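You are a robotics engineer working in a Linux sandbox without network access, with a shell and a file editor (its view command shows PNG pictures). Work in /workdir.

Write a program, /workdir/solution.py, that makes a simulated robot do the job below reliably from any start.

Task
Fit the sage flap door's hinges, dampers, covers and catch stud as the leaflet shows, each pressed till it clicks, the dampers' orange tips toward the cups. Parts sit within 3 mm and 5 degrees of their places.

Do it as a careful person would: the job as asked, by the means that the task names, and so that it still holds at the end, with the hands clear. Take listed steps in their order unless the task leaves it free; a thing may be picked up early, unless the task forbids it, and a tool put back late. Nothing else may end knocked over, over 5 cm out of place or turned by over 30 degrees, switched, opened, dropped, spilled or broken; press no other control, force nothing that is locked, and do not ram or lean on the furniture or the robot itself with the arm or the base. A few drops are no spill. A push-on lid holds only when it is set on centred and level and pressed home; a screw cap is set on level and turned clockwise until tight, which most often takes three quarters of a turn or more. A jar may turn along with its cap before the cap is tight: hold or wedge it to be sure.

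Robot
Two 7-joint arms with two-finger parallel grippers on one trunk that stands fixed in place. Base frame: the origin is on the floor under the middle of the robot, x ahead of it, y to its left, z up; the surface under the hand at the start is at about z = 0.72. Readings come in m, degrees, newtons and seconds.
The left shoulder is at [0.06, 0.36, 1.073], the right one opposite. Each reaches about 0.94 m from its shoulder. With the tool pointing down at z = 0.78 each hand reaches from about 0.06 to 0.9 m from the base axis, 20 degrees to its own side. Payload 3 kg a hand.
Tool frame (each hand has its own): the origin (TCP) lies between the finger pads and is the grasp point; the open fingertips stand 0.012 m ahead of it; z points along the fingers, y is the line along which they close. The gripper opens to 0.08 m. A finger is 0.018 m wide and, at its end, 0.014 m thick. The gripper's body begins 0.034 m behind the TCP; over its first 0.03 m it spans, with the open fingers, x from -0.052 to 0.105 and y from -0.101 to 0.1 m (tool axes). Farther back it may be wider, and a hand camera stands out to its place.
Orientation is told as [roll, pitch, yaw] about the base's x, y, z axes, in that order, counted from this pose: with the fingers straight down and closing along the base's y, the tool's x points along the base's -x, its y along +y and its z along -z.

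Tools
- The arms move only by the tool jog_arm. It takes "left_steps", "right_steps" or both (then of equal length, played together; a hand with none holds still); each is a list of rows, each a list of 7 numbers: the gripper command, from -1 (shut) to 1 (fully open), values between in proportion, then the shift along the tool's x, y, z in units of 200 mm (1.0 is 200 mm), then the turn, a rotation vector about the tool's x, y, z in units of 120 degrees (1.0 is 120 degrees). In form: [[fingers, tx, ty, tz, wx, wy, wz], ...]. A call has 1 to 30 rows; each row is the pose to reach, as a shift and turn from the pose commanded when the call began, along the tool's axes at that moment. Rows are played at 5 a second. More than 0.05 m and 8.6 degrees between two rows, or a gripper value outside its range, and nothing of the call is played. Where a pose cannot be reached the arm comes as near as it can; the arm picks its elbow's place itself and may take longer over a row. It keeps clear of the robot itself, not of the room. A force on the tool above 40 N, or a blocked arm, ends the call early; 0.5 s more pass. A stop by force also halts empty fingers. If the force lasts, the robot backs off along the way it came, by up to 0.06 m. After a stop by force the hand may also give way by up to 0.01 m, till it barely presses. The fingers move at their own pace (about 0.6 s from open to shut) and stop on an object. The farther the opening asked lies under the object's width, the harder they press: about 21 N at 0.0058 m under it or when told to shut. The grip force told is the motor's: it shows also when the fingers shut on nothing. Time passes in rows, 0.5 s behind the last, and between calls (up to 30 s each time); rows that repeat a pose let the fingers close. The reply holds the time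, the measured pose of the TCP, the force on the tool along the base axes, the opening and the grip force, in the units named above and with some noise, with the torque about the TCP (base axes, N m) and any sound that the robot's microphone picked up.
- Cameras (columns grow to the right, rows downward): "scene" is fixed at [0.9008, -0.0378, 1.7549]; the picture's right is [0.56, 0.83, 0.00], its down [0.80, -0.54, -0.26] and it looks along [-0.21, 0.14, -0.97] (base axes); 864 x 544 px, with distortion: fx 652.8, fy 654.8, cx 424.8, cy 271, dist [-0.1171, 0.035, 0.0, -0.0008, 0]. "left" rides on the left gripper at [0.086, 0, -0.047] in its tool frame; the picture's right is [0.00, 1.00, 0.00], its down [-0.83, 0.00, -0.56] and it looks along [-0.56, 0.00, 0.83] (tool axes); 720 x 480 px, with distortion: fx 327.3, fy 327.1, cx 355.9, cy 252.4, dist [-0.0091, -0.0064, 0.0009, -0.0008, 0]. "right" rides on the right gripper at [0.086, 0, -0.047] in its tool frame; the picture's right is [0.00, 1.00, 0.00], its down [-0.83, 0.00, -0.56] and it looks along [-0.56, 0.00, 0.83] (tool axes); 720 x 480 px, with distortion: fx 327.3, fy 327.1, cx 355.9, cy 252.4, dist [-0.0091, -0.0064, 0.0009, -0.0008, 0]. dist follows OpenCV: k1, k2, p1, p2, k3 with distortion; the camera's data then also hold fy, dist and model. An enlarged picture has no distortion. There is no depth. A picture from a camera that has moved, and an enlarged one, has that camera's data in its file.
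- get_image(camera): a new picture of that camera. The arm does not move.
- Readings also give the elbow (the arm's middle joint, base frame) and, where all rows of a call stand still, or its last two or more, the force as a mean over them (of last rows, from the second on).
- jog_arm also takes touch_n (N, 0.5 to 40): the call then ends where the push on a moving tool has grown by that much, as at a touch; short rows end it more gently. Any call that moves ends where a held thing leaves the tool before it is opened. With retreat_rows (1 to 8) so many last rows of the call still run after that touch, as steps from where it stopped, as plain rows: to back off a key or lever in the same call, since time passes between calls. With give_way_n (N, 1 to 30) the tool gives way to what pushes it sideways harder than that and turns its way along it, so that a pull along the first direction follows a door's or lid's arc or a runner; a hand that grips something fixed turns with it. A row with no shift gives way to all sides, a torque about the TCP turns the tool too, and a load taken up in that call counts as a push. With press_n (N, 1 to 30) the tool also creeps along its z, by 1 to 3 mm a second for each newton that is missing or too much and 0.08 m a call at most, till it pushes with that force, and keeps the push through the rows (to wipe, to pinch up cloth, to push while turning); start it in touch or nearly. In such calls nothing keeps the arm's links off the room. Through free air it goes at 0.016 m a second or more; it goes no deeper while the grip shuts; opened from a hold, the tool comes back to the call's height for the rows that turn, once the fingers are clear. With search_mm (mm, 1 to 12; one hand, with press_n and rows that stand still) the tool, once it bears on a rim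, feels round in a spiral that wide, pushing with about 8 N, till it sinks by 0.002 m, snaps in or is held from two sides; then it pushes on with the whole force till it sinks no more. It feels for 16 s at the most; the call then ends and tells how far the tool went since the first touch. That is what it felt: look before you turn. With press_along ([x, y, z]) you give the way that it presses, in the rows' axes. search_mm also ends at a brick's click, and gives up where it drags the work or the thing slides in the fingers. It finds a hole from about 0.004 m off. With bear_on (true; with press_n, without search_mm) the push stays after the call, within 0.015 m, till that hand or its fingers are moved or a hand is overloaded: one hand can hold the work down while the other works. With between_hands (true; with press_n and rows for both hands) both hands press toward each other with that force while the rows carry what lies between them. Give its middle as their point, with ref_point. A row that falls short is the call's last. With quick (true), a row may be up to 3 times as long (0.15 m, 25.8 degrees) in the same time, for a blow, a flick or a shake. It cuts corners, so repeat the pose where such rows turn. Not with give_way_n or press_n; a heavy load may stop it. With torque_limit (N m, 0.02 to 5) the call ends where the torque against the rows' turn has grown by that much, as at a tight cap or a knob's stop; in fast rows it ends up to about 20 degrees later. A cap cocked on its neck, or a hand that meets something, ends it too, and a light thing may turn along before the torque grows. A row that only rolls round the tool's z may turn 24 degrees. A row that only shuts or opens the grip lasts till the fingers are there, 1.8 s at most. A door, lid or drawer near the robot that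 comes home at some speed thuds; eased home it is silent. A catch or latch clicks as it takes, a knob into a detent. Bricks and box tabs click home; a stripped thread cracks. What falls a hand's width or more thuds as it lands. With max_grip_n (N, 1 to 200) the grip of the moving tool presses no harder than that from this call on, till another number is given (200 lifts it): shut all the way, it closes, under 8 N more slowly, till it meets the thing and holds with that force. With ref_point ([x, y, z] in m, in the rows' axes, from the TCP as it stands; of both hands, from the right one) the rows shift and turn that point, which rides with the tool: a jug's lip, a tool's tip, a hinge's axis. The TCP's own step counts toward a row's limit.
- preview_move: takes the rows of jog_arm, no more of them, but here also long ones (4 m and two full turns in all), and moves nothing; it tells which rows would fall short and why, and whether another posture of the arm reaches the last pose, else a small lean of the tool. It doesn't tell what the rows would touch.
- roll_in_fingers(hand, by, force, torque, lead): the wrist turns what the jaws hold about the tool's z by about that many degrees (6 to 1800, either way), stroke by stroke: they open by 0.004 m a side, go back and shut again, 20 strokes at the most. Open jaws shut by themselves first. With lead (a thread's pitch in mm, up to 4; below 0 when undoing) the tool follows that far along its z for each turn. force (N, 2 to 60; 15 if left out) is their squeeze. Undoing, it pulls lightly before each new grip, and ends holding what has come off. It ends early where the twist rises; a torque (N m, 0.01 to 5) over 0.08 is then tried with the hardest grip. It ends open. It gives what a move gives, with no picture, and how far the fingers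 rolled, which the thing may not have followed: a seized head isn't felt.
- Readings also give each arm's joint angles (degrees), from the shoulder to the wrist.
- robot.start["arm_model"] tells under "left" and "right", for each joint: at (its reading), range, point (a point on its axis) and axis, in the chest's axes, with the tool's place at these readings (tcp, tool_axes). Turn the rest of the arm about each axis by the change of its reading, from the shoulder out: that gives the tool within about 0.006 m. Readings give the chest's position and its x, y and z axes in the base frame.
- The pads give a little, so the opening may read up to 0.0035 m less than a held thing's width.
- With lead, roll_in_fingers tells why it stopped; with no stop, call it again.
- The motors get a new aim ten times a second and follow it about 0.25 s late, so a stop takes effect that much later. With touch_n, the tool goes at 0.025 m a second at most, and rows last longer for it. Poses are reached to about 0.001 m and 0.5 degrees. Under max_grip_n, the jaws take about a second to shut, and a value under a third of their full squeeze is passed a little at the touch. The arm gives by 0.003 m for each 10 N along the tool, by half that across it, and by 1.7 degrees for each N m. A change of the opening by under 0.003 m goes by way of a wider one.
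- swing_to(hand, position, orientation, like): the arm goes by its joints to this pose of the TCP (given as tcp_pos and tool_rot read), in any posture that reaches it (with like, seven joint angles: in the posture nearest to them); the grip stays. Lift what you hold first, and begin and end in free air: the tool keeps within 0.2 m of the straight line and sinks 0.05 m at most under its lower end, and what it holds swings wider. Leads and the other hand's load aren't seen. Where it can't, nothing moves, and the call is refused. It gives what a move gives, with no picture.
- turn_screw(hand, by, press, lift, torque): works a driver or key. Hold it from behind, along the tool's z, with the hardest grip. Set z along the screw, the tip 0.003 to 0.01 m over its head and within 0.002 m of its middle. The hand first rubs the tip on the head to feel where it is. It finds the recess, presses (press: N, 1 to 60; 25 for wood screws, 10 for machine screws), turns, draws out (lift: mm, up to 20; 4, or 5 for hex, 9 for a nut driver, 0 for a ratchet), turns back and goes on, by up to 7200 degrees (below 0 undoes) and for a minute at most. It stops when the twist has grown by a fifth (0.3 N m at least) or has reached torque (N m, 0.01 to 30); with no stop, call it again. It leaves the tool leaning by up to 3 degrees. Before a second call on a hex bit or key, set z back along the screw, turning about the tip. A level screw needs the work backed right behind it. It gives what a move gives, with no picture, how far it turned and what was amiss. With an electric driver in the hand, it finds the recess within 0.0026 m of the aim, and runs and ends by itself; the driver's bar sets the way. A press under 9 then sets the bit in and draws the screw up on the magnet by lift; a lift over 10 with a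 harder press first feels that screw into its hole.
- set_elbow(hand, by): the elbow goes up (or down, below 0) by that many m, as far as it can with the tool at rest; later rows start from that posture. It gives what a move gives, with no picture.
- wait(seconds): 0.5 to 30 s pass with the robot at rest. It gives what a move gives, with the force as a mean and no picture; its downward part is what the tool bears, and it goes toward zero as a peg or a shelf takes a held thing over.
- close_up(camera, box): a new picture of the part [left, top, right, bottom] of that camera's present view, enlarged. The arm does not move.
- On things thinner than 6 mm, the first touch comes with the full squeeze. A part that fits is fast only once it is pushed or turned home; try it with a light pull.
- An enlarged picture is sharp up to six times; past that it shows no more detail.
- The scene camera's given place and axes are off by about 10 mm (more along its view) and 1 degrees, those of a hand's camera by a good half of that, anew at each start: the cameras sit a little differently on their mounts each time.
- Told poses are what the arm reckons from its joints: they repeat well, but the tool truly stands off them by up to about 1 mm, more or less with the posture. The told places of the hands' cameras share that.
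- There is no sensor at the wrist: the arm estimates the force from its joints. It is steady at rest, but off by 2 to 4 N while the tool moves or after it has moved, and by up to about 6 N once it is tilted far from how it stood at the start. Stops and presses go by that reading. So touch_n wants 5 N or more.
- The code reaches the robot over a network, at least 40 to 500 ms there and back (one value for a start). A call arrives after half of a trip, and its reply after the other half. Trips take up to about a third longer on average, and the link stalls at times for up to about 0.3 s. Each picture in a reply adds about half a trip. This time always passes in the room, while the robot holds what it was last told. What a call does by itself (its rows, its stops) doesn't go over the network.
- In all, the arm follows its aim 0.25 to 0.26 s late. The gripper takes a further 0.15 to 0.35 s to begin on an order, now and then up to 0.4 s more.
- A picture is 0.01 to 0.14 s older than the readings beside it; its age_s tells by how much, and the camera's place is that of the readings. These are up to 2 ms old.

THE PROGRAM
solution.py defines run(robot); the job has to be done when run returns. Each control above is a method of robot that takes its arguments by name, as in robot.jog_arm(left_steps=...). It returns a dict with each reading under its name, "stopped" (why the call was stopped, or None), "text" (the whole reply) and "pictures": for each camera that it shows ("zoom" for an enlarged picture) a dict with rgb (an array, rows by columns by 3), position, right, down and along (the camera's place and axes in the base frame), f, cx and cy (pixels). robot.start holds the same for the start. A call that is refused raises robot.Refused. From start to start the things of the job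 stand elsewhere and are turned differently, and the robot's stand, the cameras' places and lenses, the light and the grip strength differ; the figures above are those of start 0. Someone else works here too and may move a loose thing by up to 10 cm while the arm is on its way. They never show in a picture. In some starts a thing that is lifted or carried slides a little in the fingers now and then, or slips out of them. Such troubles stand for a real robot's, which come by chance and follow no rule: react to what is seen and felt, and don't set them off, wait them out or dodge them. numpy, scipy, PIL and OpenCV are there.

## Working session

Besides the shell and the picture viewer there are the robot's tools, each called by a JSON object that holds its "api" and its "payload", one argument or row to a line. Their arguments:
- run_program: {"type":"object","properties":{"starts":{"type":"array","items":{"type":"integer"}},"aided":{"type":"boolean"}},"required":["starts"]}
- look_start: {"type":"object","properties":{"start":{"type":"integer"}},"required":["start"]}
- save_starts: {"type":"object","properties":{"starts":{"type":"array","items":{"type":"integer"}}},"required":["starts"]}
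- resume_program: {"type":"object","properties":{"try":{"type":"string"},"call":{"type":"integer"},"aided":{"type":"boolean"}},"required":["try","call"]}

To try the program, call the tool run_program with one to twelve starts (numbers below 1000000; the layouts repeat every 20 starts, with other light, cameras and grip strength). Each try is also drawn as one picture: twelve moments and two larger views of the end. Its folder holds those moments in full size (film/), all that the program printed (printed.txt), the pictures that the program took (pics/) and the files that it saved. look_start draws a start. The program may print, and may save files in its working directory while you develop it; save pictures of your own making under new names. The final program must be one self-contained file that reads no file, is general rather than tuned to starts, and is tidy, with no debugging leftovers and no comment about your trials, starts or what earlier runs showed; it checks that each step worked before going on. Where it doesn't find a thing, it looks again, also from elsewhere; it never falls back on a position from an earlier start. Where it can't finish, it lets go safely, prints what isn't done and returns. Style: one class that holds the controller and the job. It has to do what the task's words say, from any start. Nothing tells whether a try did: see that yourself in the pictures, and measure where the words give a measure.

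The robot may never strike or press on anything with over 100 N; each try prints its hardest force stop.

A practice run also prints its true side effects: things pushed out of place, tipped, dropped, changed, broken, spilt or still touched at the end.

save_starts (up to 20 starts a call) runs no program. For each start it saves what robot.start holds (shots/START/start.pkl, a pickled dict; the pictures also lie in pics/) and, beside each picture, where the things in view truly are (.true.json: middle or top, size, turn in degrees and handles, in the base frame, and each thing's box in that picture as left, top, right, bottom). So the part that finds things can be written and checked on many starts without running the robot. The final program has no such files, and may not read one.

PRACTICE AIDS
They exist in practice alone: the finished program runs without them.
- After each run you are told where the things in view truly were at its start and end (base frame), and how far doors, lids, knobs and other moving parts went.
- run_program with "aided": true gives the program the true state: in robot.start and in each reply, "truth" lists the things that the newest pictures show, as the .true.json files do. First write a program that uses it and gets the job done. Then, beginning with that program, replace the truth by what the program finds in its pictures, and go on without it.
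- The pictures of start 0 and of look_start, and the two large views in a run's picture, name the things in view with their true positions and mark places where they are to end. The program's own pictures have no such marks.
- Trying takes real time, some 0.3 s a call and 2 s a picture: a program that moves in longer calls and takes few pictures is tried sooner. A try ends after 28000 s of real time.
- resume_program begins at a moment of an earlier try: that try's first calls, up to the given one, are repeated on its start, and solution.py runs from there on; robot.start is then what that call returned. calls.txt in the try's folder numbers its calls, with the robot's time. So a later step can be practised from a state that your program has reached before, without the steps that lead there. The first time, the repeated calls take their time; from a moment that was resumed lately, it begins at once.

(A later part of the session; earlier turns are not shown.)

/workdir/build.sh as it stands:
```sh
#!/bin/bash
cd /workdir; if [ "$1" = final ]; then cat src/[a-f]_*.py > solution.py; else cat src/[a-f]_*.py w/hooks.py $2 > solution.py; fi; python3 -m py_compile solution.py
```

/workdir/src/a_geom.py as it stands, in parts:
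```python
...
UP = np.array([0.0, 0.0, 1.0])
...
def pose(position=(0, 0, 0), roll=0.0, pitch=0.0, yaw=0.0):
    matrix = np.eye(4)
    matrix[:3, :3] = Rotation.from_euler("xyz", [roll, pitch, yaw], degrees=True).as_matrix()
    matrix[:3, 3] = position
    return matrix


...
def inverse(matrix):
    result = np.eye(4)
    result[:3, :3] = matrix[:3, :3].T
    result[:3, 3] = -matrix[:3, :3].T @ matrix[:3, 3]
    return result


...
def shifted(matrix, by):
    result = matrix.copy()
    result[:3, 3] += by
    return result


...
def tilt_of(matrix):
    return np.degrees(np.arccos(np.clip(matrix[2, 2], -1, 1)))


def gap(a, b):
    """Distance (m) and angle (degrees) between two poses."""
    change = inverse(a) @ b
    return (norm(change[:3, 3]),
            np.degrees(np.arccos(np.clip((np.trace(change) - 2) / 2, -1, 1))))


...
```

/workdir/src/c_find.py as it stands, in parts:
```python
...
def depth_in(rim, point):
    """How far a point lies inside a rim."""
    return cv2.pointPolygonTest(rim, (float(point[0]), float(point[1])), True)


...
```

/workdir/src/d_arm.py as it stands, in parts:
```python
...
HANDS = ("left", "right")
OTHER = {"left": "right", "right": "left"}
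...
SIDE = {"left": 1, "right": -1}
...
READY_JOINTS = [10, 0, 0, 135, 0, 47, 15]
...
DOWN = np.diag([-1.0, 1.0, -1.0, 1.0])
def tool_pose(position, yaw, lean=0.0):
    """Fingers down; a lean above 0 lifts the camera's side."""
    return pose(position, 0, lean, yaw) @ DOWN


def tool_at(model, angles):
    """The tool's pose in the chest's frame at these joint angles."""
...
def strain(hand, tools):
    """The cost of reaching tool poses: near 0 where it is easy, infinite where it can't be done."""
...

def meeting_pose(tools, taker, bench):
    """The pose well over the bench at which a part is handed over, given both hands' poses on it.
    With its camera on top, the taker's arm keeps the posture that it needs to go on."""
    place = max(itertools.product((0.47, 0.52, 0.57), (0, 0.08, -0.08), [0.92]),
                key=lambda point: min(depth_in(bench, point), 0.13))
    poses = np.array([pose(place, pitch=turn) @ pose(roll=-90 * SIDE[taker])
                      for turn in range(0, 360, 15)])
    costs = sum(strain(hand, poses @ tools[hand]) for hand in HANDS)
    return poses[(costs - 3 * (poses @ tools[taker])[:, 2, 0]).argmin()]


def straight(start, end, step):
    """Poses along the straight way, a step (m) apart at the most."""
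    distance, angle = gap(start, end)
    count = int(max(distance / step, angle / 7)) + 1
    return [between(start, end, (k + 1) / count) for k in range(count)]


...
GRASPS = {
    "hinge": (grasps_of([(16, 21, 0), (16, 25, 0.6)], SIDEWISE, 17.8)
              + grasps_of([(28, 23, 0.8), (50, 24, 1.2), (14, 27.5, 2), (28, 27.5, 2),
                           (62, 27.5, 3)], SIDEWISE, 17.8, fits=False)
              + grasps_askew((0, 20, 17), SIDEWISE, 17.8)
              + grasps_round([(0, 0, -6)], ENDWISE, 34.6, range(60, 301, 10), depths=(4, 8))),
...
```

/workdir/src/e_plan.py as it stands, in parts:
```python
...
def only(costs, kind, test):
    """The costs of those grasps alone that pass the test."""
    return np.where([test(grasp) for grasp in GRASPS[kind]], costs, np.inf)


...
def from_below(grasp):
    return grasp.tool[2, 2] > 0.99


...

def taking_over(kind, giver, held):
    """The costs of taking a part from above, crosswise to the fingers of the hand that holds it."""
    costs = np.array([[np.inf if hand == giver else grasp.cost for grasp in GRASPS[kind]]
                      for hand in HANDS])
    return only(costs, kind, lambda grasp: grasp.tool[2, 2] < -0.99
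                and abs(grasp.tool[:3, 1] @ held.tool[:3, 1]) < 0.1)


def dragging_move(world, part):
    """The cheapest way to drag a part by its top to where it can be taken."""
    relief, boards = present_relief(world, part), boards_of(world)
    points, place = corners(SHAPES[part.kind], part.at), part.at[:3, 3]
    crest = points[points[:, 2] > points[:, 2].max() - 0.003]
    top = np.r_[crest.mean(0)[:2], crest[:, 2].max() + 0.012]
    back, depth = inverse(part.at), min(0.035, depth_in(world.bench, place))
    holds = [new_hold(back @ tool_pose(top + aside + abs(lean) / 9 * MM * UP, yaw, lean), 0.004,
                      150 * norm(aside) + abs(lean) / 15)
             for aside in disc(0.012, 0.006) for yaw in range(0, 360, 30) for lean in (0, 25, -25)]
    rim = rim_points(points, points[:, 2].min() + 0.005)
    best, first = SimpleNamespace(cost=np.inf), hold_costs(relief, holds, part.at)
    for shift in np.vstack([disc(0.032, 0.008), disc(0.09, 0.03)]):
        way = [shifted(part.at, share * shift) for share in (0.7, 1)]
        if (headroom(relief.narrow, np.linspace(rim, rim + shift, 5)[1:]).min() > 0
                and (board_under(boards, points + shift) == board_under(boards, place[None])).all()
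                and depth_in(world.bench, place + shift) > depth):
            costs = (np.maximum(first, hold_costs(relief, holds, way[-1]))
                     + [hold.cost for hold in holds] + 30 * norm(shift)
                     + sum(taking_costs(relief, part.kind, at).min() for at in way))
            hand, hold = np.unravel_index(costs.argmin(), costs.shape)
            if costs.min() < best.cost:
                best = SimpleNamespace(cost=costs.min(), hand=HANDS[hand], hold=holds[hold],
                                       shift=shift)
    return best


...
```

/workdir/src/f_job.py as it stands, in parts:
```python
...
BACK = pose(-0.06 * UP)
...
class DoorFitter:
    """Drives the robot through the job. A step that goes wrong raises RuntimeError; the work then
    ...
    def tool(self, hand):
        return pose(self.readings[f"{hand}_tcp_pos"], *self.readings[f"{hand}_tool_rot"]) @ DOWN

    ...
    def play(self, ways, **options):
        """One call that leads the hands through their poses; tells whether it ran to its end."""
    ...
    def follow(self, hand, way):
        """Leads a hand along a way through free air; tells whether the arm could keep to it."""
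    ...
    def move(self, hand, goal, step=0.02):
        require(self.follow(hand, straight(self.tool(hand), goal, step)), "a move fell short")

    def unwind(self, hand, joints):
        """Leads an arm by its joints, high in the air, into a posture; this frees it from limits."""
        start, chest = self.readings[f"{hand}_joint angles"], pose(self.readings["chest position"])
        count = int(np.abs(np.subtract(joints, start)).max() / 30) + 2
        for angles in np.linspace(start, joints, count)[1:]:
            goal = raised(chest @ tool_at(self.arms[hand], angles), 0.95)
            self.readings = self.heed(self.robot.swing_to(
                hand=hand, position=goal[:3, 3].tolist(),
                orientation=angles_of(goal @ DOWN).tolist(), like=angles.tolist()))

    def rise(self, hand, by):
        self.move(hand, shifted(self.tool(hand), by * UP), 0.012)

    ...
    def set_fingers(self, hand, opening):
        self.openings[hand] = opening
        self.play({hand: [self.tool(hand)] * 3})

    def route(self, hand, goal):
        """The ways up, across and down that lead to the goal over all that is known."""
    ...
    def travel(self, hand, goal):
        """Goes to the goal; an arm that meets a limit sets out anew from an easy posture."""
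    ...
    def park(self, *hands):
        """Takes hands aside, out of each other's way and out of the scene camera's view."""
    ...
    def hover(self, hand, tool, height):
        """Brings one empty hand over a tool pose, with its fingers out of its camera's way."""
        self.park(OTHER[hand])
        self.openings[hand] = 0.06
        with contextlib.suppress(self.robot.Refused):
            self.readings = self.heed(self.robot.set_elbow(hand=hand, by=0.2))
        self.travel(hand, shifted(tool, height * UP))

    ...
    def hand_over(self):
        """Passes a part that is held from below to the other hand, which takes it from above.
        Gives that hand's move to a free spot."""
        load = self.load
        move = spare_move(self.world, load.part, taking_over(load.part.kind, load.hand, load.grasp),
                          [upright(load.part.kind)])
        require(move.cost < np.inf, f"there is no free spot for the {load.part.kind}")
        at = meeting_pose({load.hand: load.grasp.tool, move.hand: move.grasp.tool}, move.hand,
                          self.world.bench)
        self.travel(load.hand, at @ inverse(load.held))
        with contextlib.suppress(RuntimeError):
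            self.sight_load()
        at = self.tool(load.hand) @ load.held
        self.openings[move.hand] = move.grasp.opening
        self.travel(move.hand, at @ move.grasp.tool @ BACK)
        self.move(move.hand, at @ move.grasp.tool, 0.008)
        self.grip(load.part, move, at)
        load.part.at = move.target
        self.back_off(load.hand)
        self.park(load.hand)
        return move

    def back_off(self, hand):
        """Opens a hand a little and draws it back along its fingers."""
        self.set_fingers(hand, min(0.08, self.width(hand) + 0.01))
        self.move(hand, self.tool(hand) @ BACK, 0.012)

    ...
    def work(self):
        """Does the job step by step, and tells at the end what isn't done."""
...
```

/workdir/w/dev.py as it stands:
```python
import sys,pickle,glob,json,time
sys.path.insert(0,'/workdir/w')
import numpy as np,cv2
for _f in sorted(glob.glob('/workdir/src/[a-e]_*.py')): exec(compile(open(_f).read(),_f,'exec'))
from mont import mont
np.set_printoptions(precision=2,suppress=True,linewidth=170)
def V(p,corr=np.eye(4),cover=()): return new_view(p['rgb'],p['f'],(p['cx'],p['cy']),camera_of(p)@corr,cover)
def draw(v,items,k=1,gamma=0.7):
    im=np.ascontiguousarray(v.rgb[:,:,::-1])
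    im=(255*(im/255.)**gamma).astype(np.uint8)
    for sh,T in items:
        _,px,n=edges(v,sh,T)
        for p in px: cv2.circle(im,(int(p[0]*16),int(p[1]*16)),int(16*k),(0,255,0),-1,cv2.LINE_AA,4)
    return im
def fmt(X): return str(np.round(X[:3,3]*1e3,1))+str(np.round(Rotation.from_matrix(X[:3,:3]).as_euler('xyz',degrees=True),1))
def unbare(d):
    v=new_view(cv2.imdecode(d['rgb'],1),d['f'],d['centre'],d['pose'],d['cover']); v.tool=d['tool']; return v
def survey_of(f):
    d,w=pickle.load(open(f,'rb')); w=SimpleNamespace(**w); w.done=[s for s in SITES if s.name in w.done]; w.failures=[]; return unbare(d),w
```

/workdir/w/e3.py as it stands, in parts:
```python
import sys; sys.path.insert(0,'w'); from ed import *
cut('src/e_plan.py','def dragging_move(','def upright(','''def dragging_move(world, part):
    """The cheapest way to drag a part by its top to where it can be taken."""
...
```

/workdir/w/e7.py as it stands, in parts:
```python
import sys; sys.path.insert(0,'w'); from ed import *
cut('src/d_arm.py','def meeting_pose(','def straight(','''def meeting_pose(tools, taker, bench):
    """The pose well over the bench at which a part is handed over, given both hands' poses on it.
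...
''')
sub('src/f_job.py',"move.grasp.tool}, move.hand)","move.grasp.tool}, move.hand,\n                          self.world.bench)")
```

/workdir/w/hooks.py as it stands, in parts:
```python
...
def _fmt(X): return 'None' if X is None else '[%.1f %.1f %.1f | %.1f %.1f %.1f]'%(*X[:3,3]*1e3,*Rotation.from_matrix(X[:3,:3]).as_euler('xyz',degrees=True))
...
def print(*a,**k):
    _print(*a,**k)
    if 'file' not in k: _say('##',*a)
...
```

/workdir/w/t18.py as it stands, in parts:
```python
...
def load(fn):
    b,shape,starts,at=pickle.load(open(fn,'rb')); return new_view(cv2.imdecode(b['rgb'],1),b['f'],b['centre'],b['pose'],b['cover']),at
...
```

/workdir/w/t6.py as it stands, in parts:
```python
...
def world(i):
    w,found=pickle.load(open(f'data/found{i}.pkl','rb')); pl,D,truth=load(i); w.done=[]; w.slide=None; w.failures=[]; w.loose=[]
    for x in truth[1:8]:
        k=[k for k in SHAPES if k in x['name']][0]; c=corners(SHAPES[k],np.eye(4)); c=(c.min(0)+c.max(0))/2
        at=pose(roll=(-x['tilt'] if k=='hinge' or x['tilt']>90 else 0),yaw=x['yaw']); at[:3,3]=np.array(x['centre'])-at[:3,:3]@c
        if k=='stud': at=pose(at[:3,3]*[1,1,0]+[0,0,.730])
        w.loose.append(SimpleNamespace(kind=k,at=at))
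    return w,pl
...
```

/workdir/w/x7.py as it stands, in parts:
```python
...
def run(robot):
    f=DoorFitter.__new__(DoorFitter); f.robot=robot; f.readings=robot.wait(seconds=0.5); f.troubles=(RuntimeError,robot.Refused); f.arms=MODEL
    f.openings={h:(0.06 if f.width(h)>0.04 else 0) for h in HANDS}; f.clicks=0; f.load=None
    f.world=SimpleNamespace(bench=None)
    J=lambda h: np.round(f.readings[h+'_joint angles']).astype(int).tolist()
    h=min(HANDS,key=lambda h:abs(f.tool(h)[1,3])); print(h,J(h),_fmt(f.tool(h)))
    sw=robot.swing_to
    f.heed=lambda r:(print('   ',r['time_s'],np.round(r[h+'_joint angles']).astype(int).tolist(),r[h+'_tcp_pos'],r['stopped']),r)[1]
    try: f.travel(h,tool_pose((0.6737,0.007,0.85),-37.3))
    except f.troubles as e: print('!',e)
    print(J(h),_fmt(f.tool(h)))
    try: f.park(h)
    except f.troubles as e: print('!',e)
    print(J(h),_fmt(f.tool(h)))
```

{"api": "resume_program", "payload": {
  "try": "031_start201",
  "call": 329
}}

```text
start 201: the program ran to its end; ended at 740 s after 10 calls; force stops 0; side effects: none; picture: runs/032_start201/film.png
truly, at the start (base frame, m): sage flap door middle [0.51, -0.116, 0.731], turned -91.0 degrees; press-in hinge middle [0.411, 0.155, 0.746], turned -90.0 degrees; soft-close damper middle [0.293, -0.156, 0.731], turned -7.0 degrees; arm cover middle [0.331, -0.318, 0.727], turned -61.0 degrees; press-in hinge middle [0.541, 0.155, 0.746], turned -90.0 degrees; soft-close damper middle [0.306, 0.033, 0.731], turned 85.0 degrees; arm cover middle [0.373, 0.07, 0.729], turned 32.0 degrees; catch stud middle [0.25, 0.064, 0.73], turned 59.0 degrees; yellow socket breaker middle [0.664, -0.505, 0.761], turned -90.0 degrees; black leakage switch middle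 [0.775, -0.44, 0.761], turned -90.0 degrees; surge cartridge middle [0.535, -0.495, 0.732], turned -90.0 degrees; green light breaker middle [0.664, -0.555, 0.761], turned -90.0 degrees; surge protector base middle [0.775, -0.5, 0.749], turned -90.0 degrees; red main switch middle [0.775, -0.56, 0.761], turned -90.0 degrees; purple hob breaker middle [0.664, -0.605, 0.761], turned -90.0 degrees; green earth bar middle [0.523, -0.58, 0.731], turned -90.0 degrees
truly, at the end (base frame, m): sage flap door middle [0.51, -0.116, 0.731], turned -91.0 degrees; press-in hinge middle [0.519, 0.035, 0.754], turned -101.0 degrees; soft-close damper middle [0.29, -0.111, 0.732], turned 41.0 degrees; arm cover middle [0.384, -0.243, 0.729], turned -174.0 degrees; press-in hinge middle [0.541, 0.155, 0.746], turned -90.0 degrees; soft-close damper middle [0.306, 0.033, 0.731], turned 85.0 degrees; arm cover middle [0.615, 0.01, 0.734], turned 4.0 degrees; catch stud middle [0.451, -0.041, 0.751], turned 64.0 degrees; blue neutral bar middle [0.523, -0.68, 0.731], turned -90.0 degrees; green earth bar middle [0.523, -0.58, 0.731], turned -90.0 degrees
left [106, 30, -34, 117, -20, 62, -45] [291.3 -109.7 874.2 | 180.0 -40.3 49.7]
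    721.7 [57, 47, -34, 87, 30, 56, -24] [0.6745, 0.006, 0.8749] None
    723.0 [57, 50, -35, 87, 32, 54, -25] [0.6727, 0.0073, 0.85] None
[57, 50, -35, 87, 32, 54, -25] [672.7 7.3 850.0 | 180.0 0.1 142.6]
    724.9 [58, 41, -37, 86, 27, 62, -22] [0.6732, 0.0073, 0.9498] None
    729.2 [51, 14, -71, 123, 17, 54, -24] [0.586, 0.5262, 1.0035] None
    733.7 [72, 32, -137, 145, 24, 62, -37] [0.2489, 0.7194, 1.0516] None
    735.2 [48, 21, -112, 144, 16, 64, -31] [0.2167, 0.7033, 0.9501] None
    737.3 [5, -16, -67, 142, -13, 71, -5] [0.225, 0.6787, 0.9503] None
    738.4 [-2, -15, -59, 144, -9, 62, -9] [0.2524, 0.6879, 0.9495] None
    740.0 [-24, -29, -36, 145, -20, 60, -1] [0.25, 0.7222, 1.0528] None
[-24, -29, -36, 145, -20, 60, -1] [250.0 722.2 1052.8 | 179.6 0.7 -134.7]
```

{"api": "resume_program", "payload": {
  "try": "031_start203",
  "call": 504
}}

```text
start 203: the program ran to its end; ended at 1149 s after 15 calls; force stops 0; side effects: fd cover1 is still touched; picture: runs/033_start203/film.png
truly, at the start (base frame, m): sage flap door middle [0.634, -0.02, 0.731], turned -37.0 degrees; press-in hinge middle [0.393, 0.117, 0.746], turned -45.0 degrees; soft-close damper middle [0.287, 0.048, 0.731], turned -165.0 degrees; arm cover middle [0.484, -0.123, 0.727], turned 47.0 degrees; press-in hinge middle [0.485, 0.209, 0.746], turned -45.0 degrees; soft-close damper middle [0.434, -0.076, 0.731], turned -2.0 degrees; arm cover middle [0.618, -0.243, 0.727], turned 67.0 degrees; catch stud middle [0.522, -0.159, 0.73], turned 15.0 degrees; flap door leaflet middle [0.867, 0.235, 0.794], turned -42.0 degrees; surge cartridge middle [0.94, -0.255, 0.732], turned -45.0 degrees; green earth bar middle [0.992, -0.323, 0.731], turned -45.0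 degrees
truly, at the end (base frame, m): sage flap door middle [0.634, -0.02, 0.731], turned -37.0 degrees; press-in hinge middle [0.57, 0.042, 0.754], turned 44.0 degrees; soft-close damper middle [0.287, 0.048, 0.731], turned -165.0 degrees; arm cover middle [0.589, -0.083, 0.748], turned 154.0 degrees; press-in hinge middle [0.485, 0.209, 0.746], turned -45.0 degrees; soft-close damper middle [0.494, 0.039, 0.752], turned -82.0 degrees; arm cover middle [0.251, -0.724, 1.038], turned -45.0 degrees; catch stud middle [0.673, -0.069, 0.751], turned -67.0 degrees
right [-30, 34, 62, 130, 90, 30, 119] [519.8 1.3 919.8 | -113.2 -1.9 -3.2]
    1123.3 [-30, 34, 62, 130, 90, 30, 119] [0.5198, 0.0013, 0.9198] None
    1124.1 [-30, 34, 62, 129, 94, 28, 119] [0.5218, 0.0022, 0.921] None
    1124.8 [-35, 40, 69, 129, 90, 22, 119] [0.5219, 0.0017, 0.9242] None
    1125.7 [-35, 38, 68, 130, 90, 24, 119] [0.5212, 0.0017, 0.9272] None
    1127.7 [-26, 15, 53, 132, 68, 38, 101] [0.521, -0.0472, 0.9495] None
    1129.5 [-14, 8, 34, 132, 45, 45, 72] [0.5285, -0.1133, 0.9496] None
    1131.1 [-8, 5, 24, 132, 21, 47, 43] [0.5398, -0.1906, 0.9498] None
    1132.6 [-11, 0, 21, 135, 0, 47, 15] [0.5457, -0.2748, 0.9662] None
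    1135.3 [17, 38, 18, 84, -13, 60, 75] [0.6739, 0.007, 0.9507] None
    1137.1 [17, 46, 18, 85, -16, 51, 77] [0.6737, 0.0073, 0.8503] None
[17, 46, 18, 85, -16, 51, 77] [673.7 7.3 850.3 | 179.8 0.0 142.6]
    1138.9 [16, 38, 19, 84, -13, 60, 75] [0.6739, 0.0072, 0.9494] None
    1143.5 [-24, 5, 5, 122, -1, 53, 23] [0.5856, -0.5364, 1.0051] None
    1147.8 [-47, -24, -15, 146, -7, 57, -12] [0.248, -0.7192, 1.0489] None
    1149.3 [-24, -29, -36, 145, -19, 60, -2] [0.2506, -0.7229, 1.0533] None
[-24, -29, -36, 145, -19, 60, -2] [250.6 -722.9 1053.3 | -179.6 0.5 134.8]
```

```bash
cd /workdir; python3 - <<'E'
import sys; sys.path.insert(0,'w'); from ed import *
sub('src/f_job.py','''        """Leads an arm by its joints, high in the air, into a posture; this frees it from limits."""
''','''        """Leads an arm by its joints, high in the air, into a posture, clear of its limits."""
''','''        count = int(np.abs(np.subtract(joints, start)).max() / 30) + 2
''','''        count = int(np.abs(np.subtract(joints, start)).max() / 30) + 2
        level = max(0.95, self.tool(hand)[2, 3])
''','tool_at(self.arms[hand], angles), 0.95)','tool_at(self.arms[hand], angles), level)')
E
sed -i 's/(0.6737,0.007,0.85)/(0.6737,0.007,0.96)/' w/x7.py; ./build.sh dev w/x7.py
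```

```text
(no output)
```

{"api": "resume_program", "payload": {
  "try": "031_start201",
  "call": 329
}}

```text
start 201: the program ran to its end; ended at 740 s after 13 calls; force stops 0; side effects: none; picture: runs/034_start201/film.png
truly, at the start (base frame, m): sage flap door middle [0.51, -0.116, 0.731], turned -91.0 degrees; press-in hinge middle [0.411, 0.155, 0.746], turned -90.0 degrees; soft-close damper middle [0.293, -0.156, 0.731], turned -7.0 degrees; arm cover middle [0.331, -0.318, 0.727], turned -61.0 degrees; press-in hinge middle [0.541, 0.155, 0.746], turned -90.0 degrees; soft-close damper middle [0.306, 0.033, 0.731], turned 85.0 degrees; arm cover middle [0.373, 0.07, 0.729], turned 32.0 degrees; catch stud middle [0.25, 0.064, 0.73], turned 59.0 degrees; yellow socket breaker middle [0.664, -0.505, 0.761], turned -90.0 degrees; black leakage switch middle [0.775, -0.44, 0.761], turned -90.0 degrees; surge cartridge middle [0.535, -0.495, 0.732], turned -90.0 degrees; green light breaker middle [0.664, -0.555, 0.761], turned -90.0 degrees; surge protector base middle [0.775, -0.5, 0.749], turned -90.0 degrees; red main switch middle [0.775, -0.56, 0.761], turned -90.0 degrees; purple hob breaker middle [0.664, -0.605, 0.761], turned -90.0 degrees; green earth bar middle [0.523, -0.58, 0.731], turned -90.0 degrees
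truly, at the end (base frame, m): sage flap door middle [0.51, -0.116, 0.731], turned -91.0 degrees; press-in hinge middle [0.519, 0.035, 0.754], turned -101.0 degrees; soft-close damper middle [0.29, -0.111, 0.732], turned 41.0 degrees; arm cover middle [0.384, -0.243, 0.729], turned -174.0 degrees; press-in hinge middle [0.541, 0.155, 0.746], turned -90.0 degrees; soft-close damper middle [0.306, 0.033, 0.731], turned 85.0 degrees; arm cover middle [0.615, 0.01, 0.734], turned 4.0 degrees; catch stud middle [0.451, -0.041, 0.751], turned 64.0 degrees; blue neutral bar middle [0.523, -0.68, 0.731], turned -90.0 degrees; green earth bar middle [0.523, -0.58, 0.731], turned -90.0 degrees
left [106, 30, -34, 117, -20, 62, -45] [291.3 -109.7 874.2 | 180.0 -40.3 49.7]
    718.6 [106, 30, -34, 117, -20, 62, -45] [0.2913, -0.1097, 0.8743] None
    719.4 [106, 30, -34, 117, -20, 62, -45] [0.2913, -0.1097, 0.8742] None
    720.3 [106, 30, -34, 117, -20, 62, -45] [0.2913, -0.1097, 0.8742] None
    721.2 [106, 30, -34, 117, -20, 62, -45] [0.2913, -0.1097, 0.8742] None
    723.4 [86, 15, -30, 119, -16, 67, -32] [0.3826, -0.0356, 0.9497] None
    724.9 [62, 10, -21, 124, -10, 62, -16] [0.4573, 0.0521, 0.9497] None
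    726.6 [33, 5, -7, 130, -5, 54, 0] [0.5137, 0.1548, 0.9495] None
    728.1 [25, 0, -15, 135, 0, 47, 15] [0.5451, 0.2743, 0.966] None
    731.5 [31, 34, -1, 86, 1, 60, -8] [0.6743, 0.0066, 0.9606] None
[31, 34, -1, 86, 1, 60, -8] [674.3 6.6 960.6 | -179.8 0.0 142.9]
    735.2 [2, 5, -20, 122, 2, 52, -14] [0.5887, 0.5289, 1.0075] None
    738.8 [-24, -29, -36, 145, -20, 60, -1] [0.2491, 0.7192, 1.0521] None
    739.7 [-23, -29, -37, 145, -20, 60, -2] [0.2499, 0.7223, 1.0528] None
[-23, -29, -37, 145, -20, 60, -2] [249.9 722.3 1052.8 | 179.9 0.4 -134.9]
```

```bash
cd /workdir; cat > w/x5.py <<'E'
def run(robot):
    t=time.time(); f=DoorFitter(robot); f.troubles=(RuntimeError,robot.Refused); w=f.world
    J=lambda h: np.round(f.readings[h+'_joint angles']).astype(int).tolist()
    seed=int(abs(robot.start['left_tcp_pos'][0])*1e4+abs(robot.start['right_tcp_pos'][1])*1e4); rng=np.random.default_rng(seed)
    unw=f.unwind; n=[0]
    def u(h,j):
        if j is READY_JOINTS: n[0]+=1; print('   stuck',h,J(h),_fmt(f.tool(h)@DOWN),'aim',_fmt(f.aim[1]@DOWN))
        unw(h,j)
    f.unwind=u
    def rand(h,z,leans):
        while True:
            T=tool_pose((rng.uniform(0.25,0.85),rng.uniform(-0.45,0.45),z),rng.uniform(0,360))@pose(roll=rng.uniform(-1,1)*leans*.6,pitch=rng.uniform(-1,1)*leans)
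            if strain(h,shifted(T,(0.78-z)*UP))<3 and 180-tilt_of(T)<43: return T
    g0=[g for g in GRASPS['cover'] if from_below(g)][0]
    for taker in HANDS:
      for spin in (0,180):
        try:
            giver=OTHER[taker]; f.park(taker); f.travel(giver,rand(giver,0.92,0))
            tools={giver:g0.tool,taker:tool_pose((0,0,0.0085),spin)}
            c=np.array([rng.choice([0.47,0.52,0.57]),rng.choice([0,0.08,-0.08])]); bench=np.float32(c+np.array([(-1,-1),(1,-1),(1,1),(-1,1)])*0.12)
            at=meeting_pose(tools,taker,bench)
            f.travel(giver,at@tools[giver]); f.travel(taker,at@tools[taker]@BACK); f.move(taker,at@tools[taker]@pose(-0.01*UP))
            print(taker,spin,c,np.round((at@tools[taker])[:3,0],1),'T',J(taker),'G',J(giver))
            f.back_off(giver); f.park(giver); f.travel(taker,rand(taker,0.92,10))
        except f.troubles as e: print('!',e)
    for h in HANDS:
        f.park(OTHER[h])
        for k in range(14):
            try: f.hover(h,rand(h,0.92,43),0)
            except f.troubles as e: print('!',e)
    print('stuck',n,'sim %.0fs real %.0fs'%(f.readings['time_s'],time.time()-t))
E
./build.sh dev w/x5.py
```

```text
(no output)
```

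{"api": "run_program", "payload": {
  "starts": [1,9,3,4]
}}

```text
start 1: the program ran to its end; ended at 440 s after 181 calls; force stops 0; side effects: none; picture: runs/035_start1/film.png
truly, at the start (base frame, m): sage flap door middle [0.51, -0.116, 0.731], turned -91.0 degrees; press-in hinge middle [0.411, 0.155, 0.746], turned -90.0 degrees; soft-close damper middle [0.293, -0.156, 0.731], turned -7.0 degrees; arm cover middle [0.331, -0.318, 0.727], turned -61.0 degrees; press-in hinge middle [0.541, 0.155, 0.746], turned -90.0 degrees; soft-close damper middle [0.306, 0.033, 0.731], turned 85.0 degrees; arm cover middle [0.373, 0.07, 0.729], turned 32.0 degrees; catch stud middle [0.25, 0.064, 0.73], turned 59.0 degrees; flap door leaflet middle [0.785, -0.034, 0.794], turned -88.0 degrees; surge cartridge middle [0.535, -0.495, 0.732], turned -90.0 degrees; yellow socket breaker middle [0.664, -0.505, 0.761], turned -90.0 degrees; black leakage switch middle [0.775, -0.44, 0.761], turned -90.0 degrees; green light breaker middle [0.664, -0.555, 0.761], turned -90.0 degrees; surge protector base middle [0.775, -0.5, 0.749], turned -90.0 degrees; green earth bar middle [0.523, -0.58, 0.731], turned -90.0 degrees
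truly, at the end (base frame, m): sage flap door middle [0.51, -0.116, 0.731], turned -91.0 degrees; press-in hinge middle [0.411, 0.155, 0.746], turned -90.0 degrees; soft-close damper middle [0.293, -0.156, 0.731], turned -7.0 degrees; arm cover middle [0.331, -0.318, 0.727], turned -61.0 degrees; press-in hinge middle [0.541, 0.155, 0.746], turned -90.0 degrees; soft-close damper middle [0.306, 0.033, 0.731], turned 85.0 degrees; arm cover middle [0.373, 0.07, 0.729], turned 32.0 degrees; catch stud middle [0.25, 0.064, 0.73], turned 59.0 degrees; flap door leaflet middle [0.785, -0.034, 0.794], turned -88.0 degrees; surge cartridge middle [0.535, -0.495, 0.732], turned -90.0 degrees
solution.py:2216: UserWarning: Gimbal lock detected. Setting third angle to zero since it is not possible to uniquely determine all angles.
  _F[0]=self; _say(name,*map(_short,a),*[f'{x}={_short(y)}' for x,y in k.items()])
left 0 [ 0.47 -0.08] [-0.  0.  1.] T [59, 29, -30, 133, 125, 89, 26] G [-25, 25, 35, 141, 94, 74, -73]
left 180 [0.52 0.08] [ 0.3 -0.   1. ] T [34, 28, -28, 133, 104, 98, 39] G [-42, 99, 80, 127, 24, 4, -203]
right 0 [0.47 0.  ] [0.3 0.  1. ] T [54, 26, -34, 139, 116, 96, 38] G [-59, 98, 74, 143, 12, 6, -194]
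right 180 [ 0.52 -0.08] [-0. -0.  1.] T [36, 28, -30, 133, 104, 99, 24] G [16, 32, 14, 121, 112, 72, -68]
stuck [0] sim 440s real 211s

start 9: the program ran to its end; ended at 457 s after 201 calls; force stops 0; side effects: none; picture: runs/035_start9/film.png
truly, at the start (base frame, m): sage flap door middle [0.536, -0.164, 0.731], turned -100.0 degrees; press-in hinge middle [0.461, 0.105, 0.746], turned -90.0 degrees; soft-close damper middle [0.352, 0.042, 0.731], turned 162.0 degrees; arm cover middle [0.352, -0.422, 0.727], turned 72.0 degrees; press-in hinge middle [0.572, 0.132, 0.738], turned -172.0 degrees; soft-close damper middle [0.341, -0.128, 0.731], turned -104.0 degrees; arm cover middle [0.356, -0.063, 0.727], turned -140.0 degrees; catch stud middle [0.374, -0.199, 0.73], turned -104.0 degrees; surge cartridge middle [0.585, -0.545, 0.732], turned -90.0 degrees; yellow socket breaker middle [0.714, -0.555, 0.761], turned -90.0 degrees; green earth bar middle [0.573, -0.63, 0.731], turned -90.0 degrees
truly, at the end (base frame, m): sage flap door middle [0.536, -0.164, 0.731], turned -100.0 degrees; press-in hinge middle [0.461, 0.105, 0.746], turned -90.0 degrees; soft-close damper middle [0.352, 0.042, 0.731], turned 162.0 degrees; arm cover middle [0.352, -0.422, 0.727], turned 72.0 degrees; press-in hinge middle [0.572, 0.132, 0.738], turned -172.0 degrees; soft-close damper middle [0.341, -0.128, 0.731], turned -104.0 degrees; arm cover middle [0.356, -0.063, 0.727], turned -140.0 degrees; catch stud middle [0.374, -0.199, 0.73], turned -104.0 degrees; flap door leaflet middle [0.885, -0.191, 0.794], turned -97.0 degrees
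solution.py:2216: UserWarning: Gimbal lock detected. Setting third angle to zero since it is not possible to uniquely determine all angles.
  _F[0]=self; _say(name,*map(_short,a),*[f'{x}={_short(y)}' for x,y in k.items()])
left 0 [0.47 0.08] [-0.  0.  1.] T [49, 26, -40, 142, 106, 102, 21] G [-42, 95, 82, 131, 57, 3, -67]
left 180 [ 0.52 -0.08] [ 0.3 -0.   1. ] T [43, 31, -17, 124, 119, 85, 42] G [-68, 90, 74, 139, 17, 20, -196]
right 0 [ 0.52 -0.08] [0.3 0.  1. ] T [34, 27, -27, 133, 104, 97, 39] G [-42, 99, 80, 127, 25, 5, -203]
right 180 [ 0.52 -0.08] [-0. -0.  1.] T [36, 28, -30, 133, 104, 99, 24] G [37, 31, -9, 122, 119, 81, -64]
stuck [0] sim 456s real 224s

start 3: the program ran to its end; ended at 460 s after 194 calls; force stops 0; side effects: none; picture: runs/035_start3/film.png
truly, at the start (base frame, m): sage flap door middle [0.634, -0.02, 0.731], turned -37.0 degrees; press-in hinge middle [0.393, 0.117, 0.746], turned -45.0 degrees; soft-close damper middle [0.287, 0.048, 0.731], turned -165.0 degrees; arm cover middle [0.484, -0.123, 0.727], turned 47.0 degrees; press-in hinge middle [0.485, 0.209, 0.746], turned -45.0 degrees; soft-close damper middle [0.434, -0.076, 0.731], turned -2.0 degrees; arm cover middle [0.618, -0.243, 0.727], turned 67.0 degrees; catch stud middle [0.522, -0.159, 0.73], turned 15.0 degrees; flap door leaflet middle [0.867, 0.235, 0.794], turned -42.0 degrees
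truly, at the end (base frame, m): sage flap door middle [0.634, -0.02, 0.731], turned -37.0 degrees; press-in hinge middle [0.393, 0.117, 0.746], turned -45.0 degrees; soft-close damper middle [0.287, 0.048, 0.731], turned -165.0 degrees; arm cover middle [0.484, -0.123, 0.727], turned 47.0 degrees; press-in hinge middle [0.485, 0.209, 0.746], turned -45.0 degrees; soft-close damper middle [0.434, -0.076, 0.731], turned -2.0 degrees; arm cover middle [0.618, -0.243, 0.727], turned 67.0 degrees; catch stud middle [0.522, -0.159, 0.73], turned 15.0 degrees; flap door leaflet middle [0.867, 0.235, 0.794], turned -42.0 degrees
solution.py:2216: UserWarning: Gimbal lock detected. Setting third angle to zero since it is not possible to uniquely determine all angles.
  _F[0]=self; _say(name,*map(_short,a),*[f'{x}={_short(y)}' for x,y in k.items()])
left 0 [ 0.47 -0.08] [-0.  0.  1.] T [61, 29, -32, 133, 126, 90, 26] G [-24, 25, 34, 141, 93, 75, -73]
left 180 [0.47 0.  ] [ 0.3 -0.   1. ] T [53, 26, -33, 139, 116, 95, 38] G [-59, 99, 74, 143, 11, 5, -193]
right 0 [ 0.57 -0.08] [0.3 0.  1. ] T [26, 32, -20, 124, 102, 95, 42] G [141, -99, -100, 119, 16, 10, -193]
right 180 [0.57 0.  ] [-0. -0.  1.] T [34, 33, -20, 121, 110, 91, 29] G [2, 33, 17, 119, 100, 74, -64]
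stuck [0] sim 460s real 225s

start 4: the program ran to its end; ended at 414 s after 180 calls; force stops 0; side effects: none; picture: runs/035_start4/film.png
truly, at the start (base frame, m): sage flap door middle [0.621, 0.02, 0.731], turned -42.0 degrees; press-in hinge middle [0.313, 0.065, 0.738], turned 4.0 degrees; soft-close damper middle [0.457, -0.031, 0.731], turned 175.0 degrees; arm cover middle [0.419, -0.071, 0.727], turned -116.0 degrees; press-in hinge middle [0.45, 0.244, 0.746], turned -45.0 degrees; soft-close damper middle [0.541, -0.124, 0.731], turned 6.0 degrees; arm cover middle [0.585, -0.208, 0.727], turned -2.0 degrees; catch stud middle [0.473, -0.092, 0.73], turned 7.0 degrees; flap door leaflet middle [0.815, 0.252, 0.794], turned -48.0 degrees; surge cartridge middle [0.905, -0.219, 0.732], turned -45.0 degrees
truly, at the end (base frame, m): sage flap door middle [0.621, 0.02, 0.731], turned -42.0 degrees; press-in hinge middle [0.313, 0.065, 0.738], turned 4.0 degrees; soft-close damper middle [0.457, -0.031, 0.731], turned 175.0 degrees; arm cover middle [0.419, -0.071, 0.727], turned -116.0 degrees; press-in hinge middle [0.45, 0.244, 0.746], turned -45.0 degrees; soft-close damper middle [0.541, -0.124, 0.731], turned 6.0 degrees; arm cover middle [0.585, -0.208, 0.727], turned -2.0 degrees; catch stud middle [0.473, -0.092, 0.73], turned 7.0 degrees; surge cartridge middle [0.905, -0.219, 0.732], turned -45.0 degrees; green earth bar middle [0.957, -0.288, 0.731], turned -45.0 degrees
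solution.py:2216: UserWarning: Gimbal lock detected. Setting third angle to zero since it is not possible to uniquely determine all angles.
  _F[0]=self; _say(name,*map(_short,a),*[f'{x}={_short(y)}' for x,y in k.items()])
left 0 [0.57 0.  ] [-0.  0.  1.] T [34, 33, -19, 121, 111, 91, 29] G [22, 32, -5, 120, 107, 84, -62]
left 180 [0.52 0.08] [ 0.3 -0.   1. ] T [34, 28, -28, 133, 104, 98, 39] G [138, -98, -100, 127, 27, 5, -205]
right 0 [ 0.52 -0.08] [0.3 0.  1. ] T [34, 27, -28, 133, 104, 97, 39] G [138, -99, -100, 127, 24, 5, -203]
right 180 [ 0.52 -0.08] [-0. -0.  1.] T [36, 28, -30, 133, 104, 99, 24] G [42, 31, -14, 123, 120, 83, -63]
stuck [0] sim 414s real 207s
```

```bash
cd /workdir; export OMP_NUM_THREADS=1 OPENBLAS_NUM_THREADS=1; python3 - <<'E'
import sys; sys.path.insert(0,'w'); from ed import *
cut('src/d_arm.py','def meeting_pose(','def straight(',
'''def meeting_pose(taker, bench):
    """The pose well over the bench at which a hand, with its camera on top, takes a part over."""
    place = max(itertools.product((0.47, 0.52, 0.57), (0, 0.08, -0.08), [0.92]),
                key=lambda point: min(depth_in(bench, point), 0.13))
    return pose(place, pitch=-90) @ pose(roll=90 * SIDE[taker])


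''')
cut('src/e_plan.py','def taking_over(','def dragging_move(',
'''def taking_over(kind, giver, held):
    """The costs of taking a part from above, crosswise to the fingers of the hand that holds it
    and so that this hand's camera will be toward the trunk."""
    costs = np.array([[np.inf if hand == giver else grasp.cost for grasp in GRASPS[kind]]
                      for hand in HANDS])
    return only(costs, kind, lambda grasp: grasp.tool[2, 2] < -0.99
                and SIDE[giver] * grasp.tool[:3, 1] @ held.tool[:3, 0] < -0.99)


''')
sub('src/f_job.py','''        at = meeting_pose({load.hand: load.grasp.tool, move.hand: move.grasp.tool}, move.hand,
                          self.world.bench)
''','''        at = meeting_pose(move.hand, self.world.bench) @ inverse(move.grasp.tool)
''')
E
cat > w/t19.py <<'E'
from dev import *
bench=np.float32([(0.2,-1),(1,-1),(1,1),(0.2,1)])
for kind in GRASPS:
    for giver in HANDS:
        out=set()
        for g in GRASPS[kind]:
            if from_below(g):
                c=taking_over(kind,giver,g); k=c.min(0).argmin(); t=GRASPS[kind][k]
                at=meeting_pose(OTHER[giver],bench)@inverse(t.tool); G=at@g.tool
                out.add((round(c.min(),1),str(np.round(G[:3,0])+0),str(np.round(G[:3,2])+0),round(float(strain(giver,G)),1),round(float(strain(OTHER[giver],at@t.tool)),1)))
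        print(kind,giver,out)
E
cd w; python3 t19.py; grep -n "meeting_pose" *.py | cut -c1-120
```

```text
hinge left {(np.float64(0.0), '[-1.  0.  0.]', '[ 0. -1.  0.]', 0.2, 0.2)}
hinge right {(np.float64(0.0), '[-1.  0.  0.]', '[0. 1. 0.]', 0.2, 0.2)}
damper left {(np.float64(0.0), '[-1.  0.  0.]', '[ 0. -1.  0.]', 0.2, 0.2), (np.float64(1.5), '[-1.  0.  0.]', '[ 0. -1.  0.]', 0.2, 0.2)}
damper right {(np.float64(1.5), '[-1.  0.  0.]', '[0. 1. 0.]', 0.2, 0.2), (np.float64(0.0), '[-1.  0.  0.]', '[0. 1. 0.]', 0.2, 0.2)}
cover left {(np.float64(0.0), '[-1.  0.  0.]', '[ 0. -1.  0.]', 0.2, 0.2), (np.float64(1.5), '[-1.  0.  0.]', '[ 0. -1.  0.]', 0.2, 0.2)}
cover right {(np.float64(1.5), '[-1.  0.  0.]', '[0. 1. 0.]', 0.2, 0.2), (np.float64(0.0), '[-1.  0.  0.]', '[0. 1. 0.]', 0.2, 0.2)}
stud left {(np.float64(0.0), '[-1.  0.  0.]', '[ 0. -1.  0.]', 0.2, 0.2)}
stud right {(np.float64(0.0), '[-1.  0.  0.]', '[0. 1. 0.]', 0.2, 0.2)}
e1.py:3:cut('src/d_arm.py','def meeting_pose(tools):','def straight(','''def meeting_pose(tools, taker):
e1.py:13:sub('src/f_job.py',"at = meeting_pose({load.hand: load.grasp.tool, move.hand: move.grasp.tool})","at = meeting_
e7.py:2:cut('src/d_arm.py','def meeting_pose(','def straight(','''def meeting_pose(tools, taker, bench):
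t16.py:7:            tools={OTHER[taker]:g0.tool,taker:tool_pose((0,0,0.0085),spin)}; at=meeting_pose(tools,taker,w.benc
t19.py:9:                at=meeting_pose(OTHER[giver],bench)@inverse(t.tool); G=at@g.tool
x5.py:21:            at=meeting_pose(tools,taker,bench)
```

```bash
cd /workdir; cat > w/x8.py <<'E'
import warnings; warnings.simplefilter('ignore')
def run(robot):
    t=time.time(); f=DoorFitter(robot); f.troubles=(RuntimeError,robot.Refused); w=f.world
    rng=np.random.default_rng(int(abs(robot.start['left_tcp_pos'][0])*1e4+abs(robot.start['right_tcp_pos'][1])*1e4+robot.start['pictures']['scene']['f']*10))
    left=[3]; travel=f.travel
    def tr(hand,goal):
        if f.load and f.load.hand==hand and left[0] and goal[2,3]<0.88 and gap(f.tool(hand),goal)[0]>0.05 and f.tool(hand)[2,3]<0.88 and rng.random()<0.3:
            left[0]-=1; way=[T for leg in f.route(hand,goal) for T in leg]; k=rng.integers(1,len(way)); load=f.load
            f.follow(hand,way[:k]); f.load=None; f.openings[hand]=load.grasp.width+0.012; f.play({hand:way[k:k+4]}); f.rise(hand,0.03); f.load=load
            print('%.0f DROP'%f.readings['time_s'],load.part.kind,end=' '); f.set_fingers(hand,0)
        travel(hand,goal)
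    f.travel=tr
    try: f.work()
    except Exception: print(traceback.format_exc()[-900:])
    print('clicks',f.clicks,'real %.0fs cpu %.0fs'%(time.time()-t,time.process_time()))
E
./build.sh dev w/x8.py
```

```text
(no output)
```

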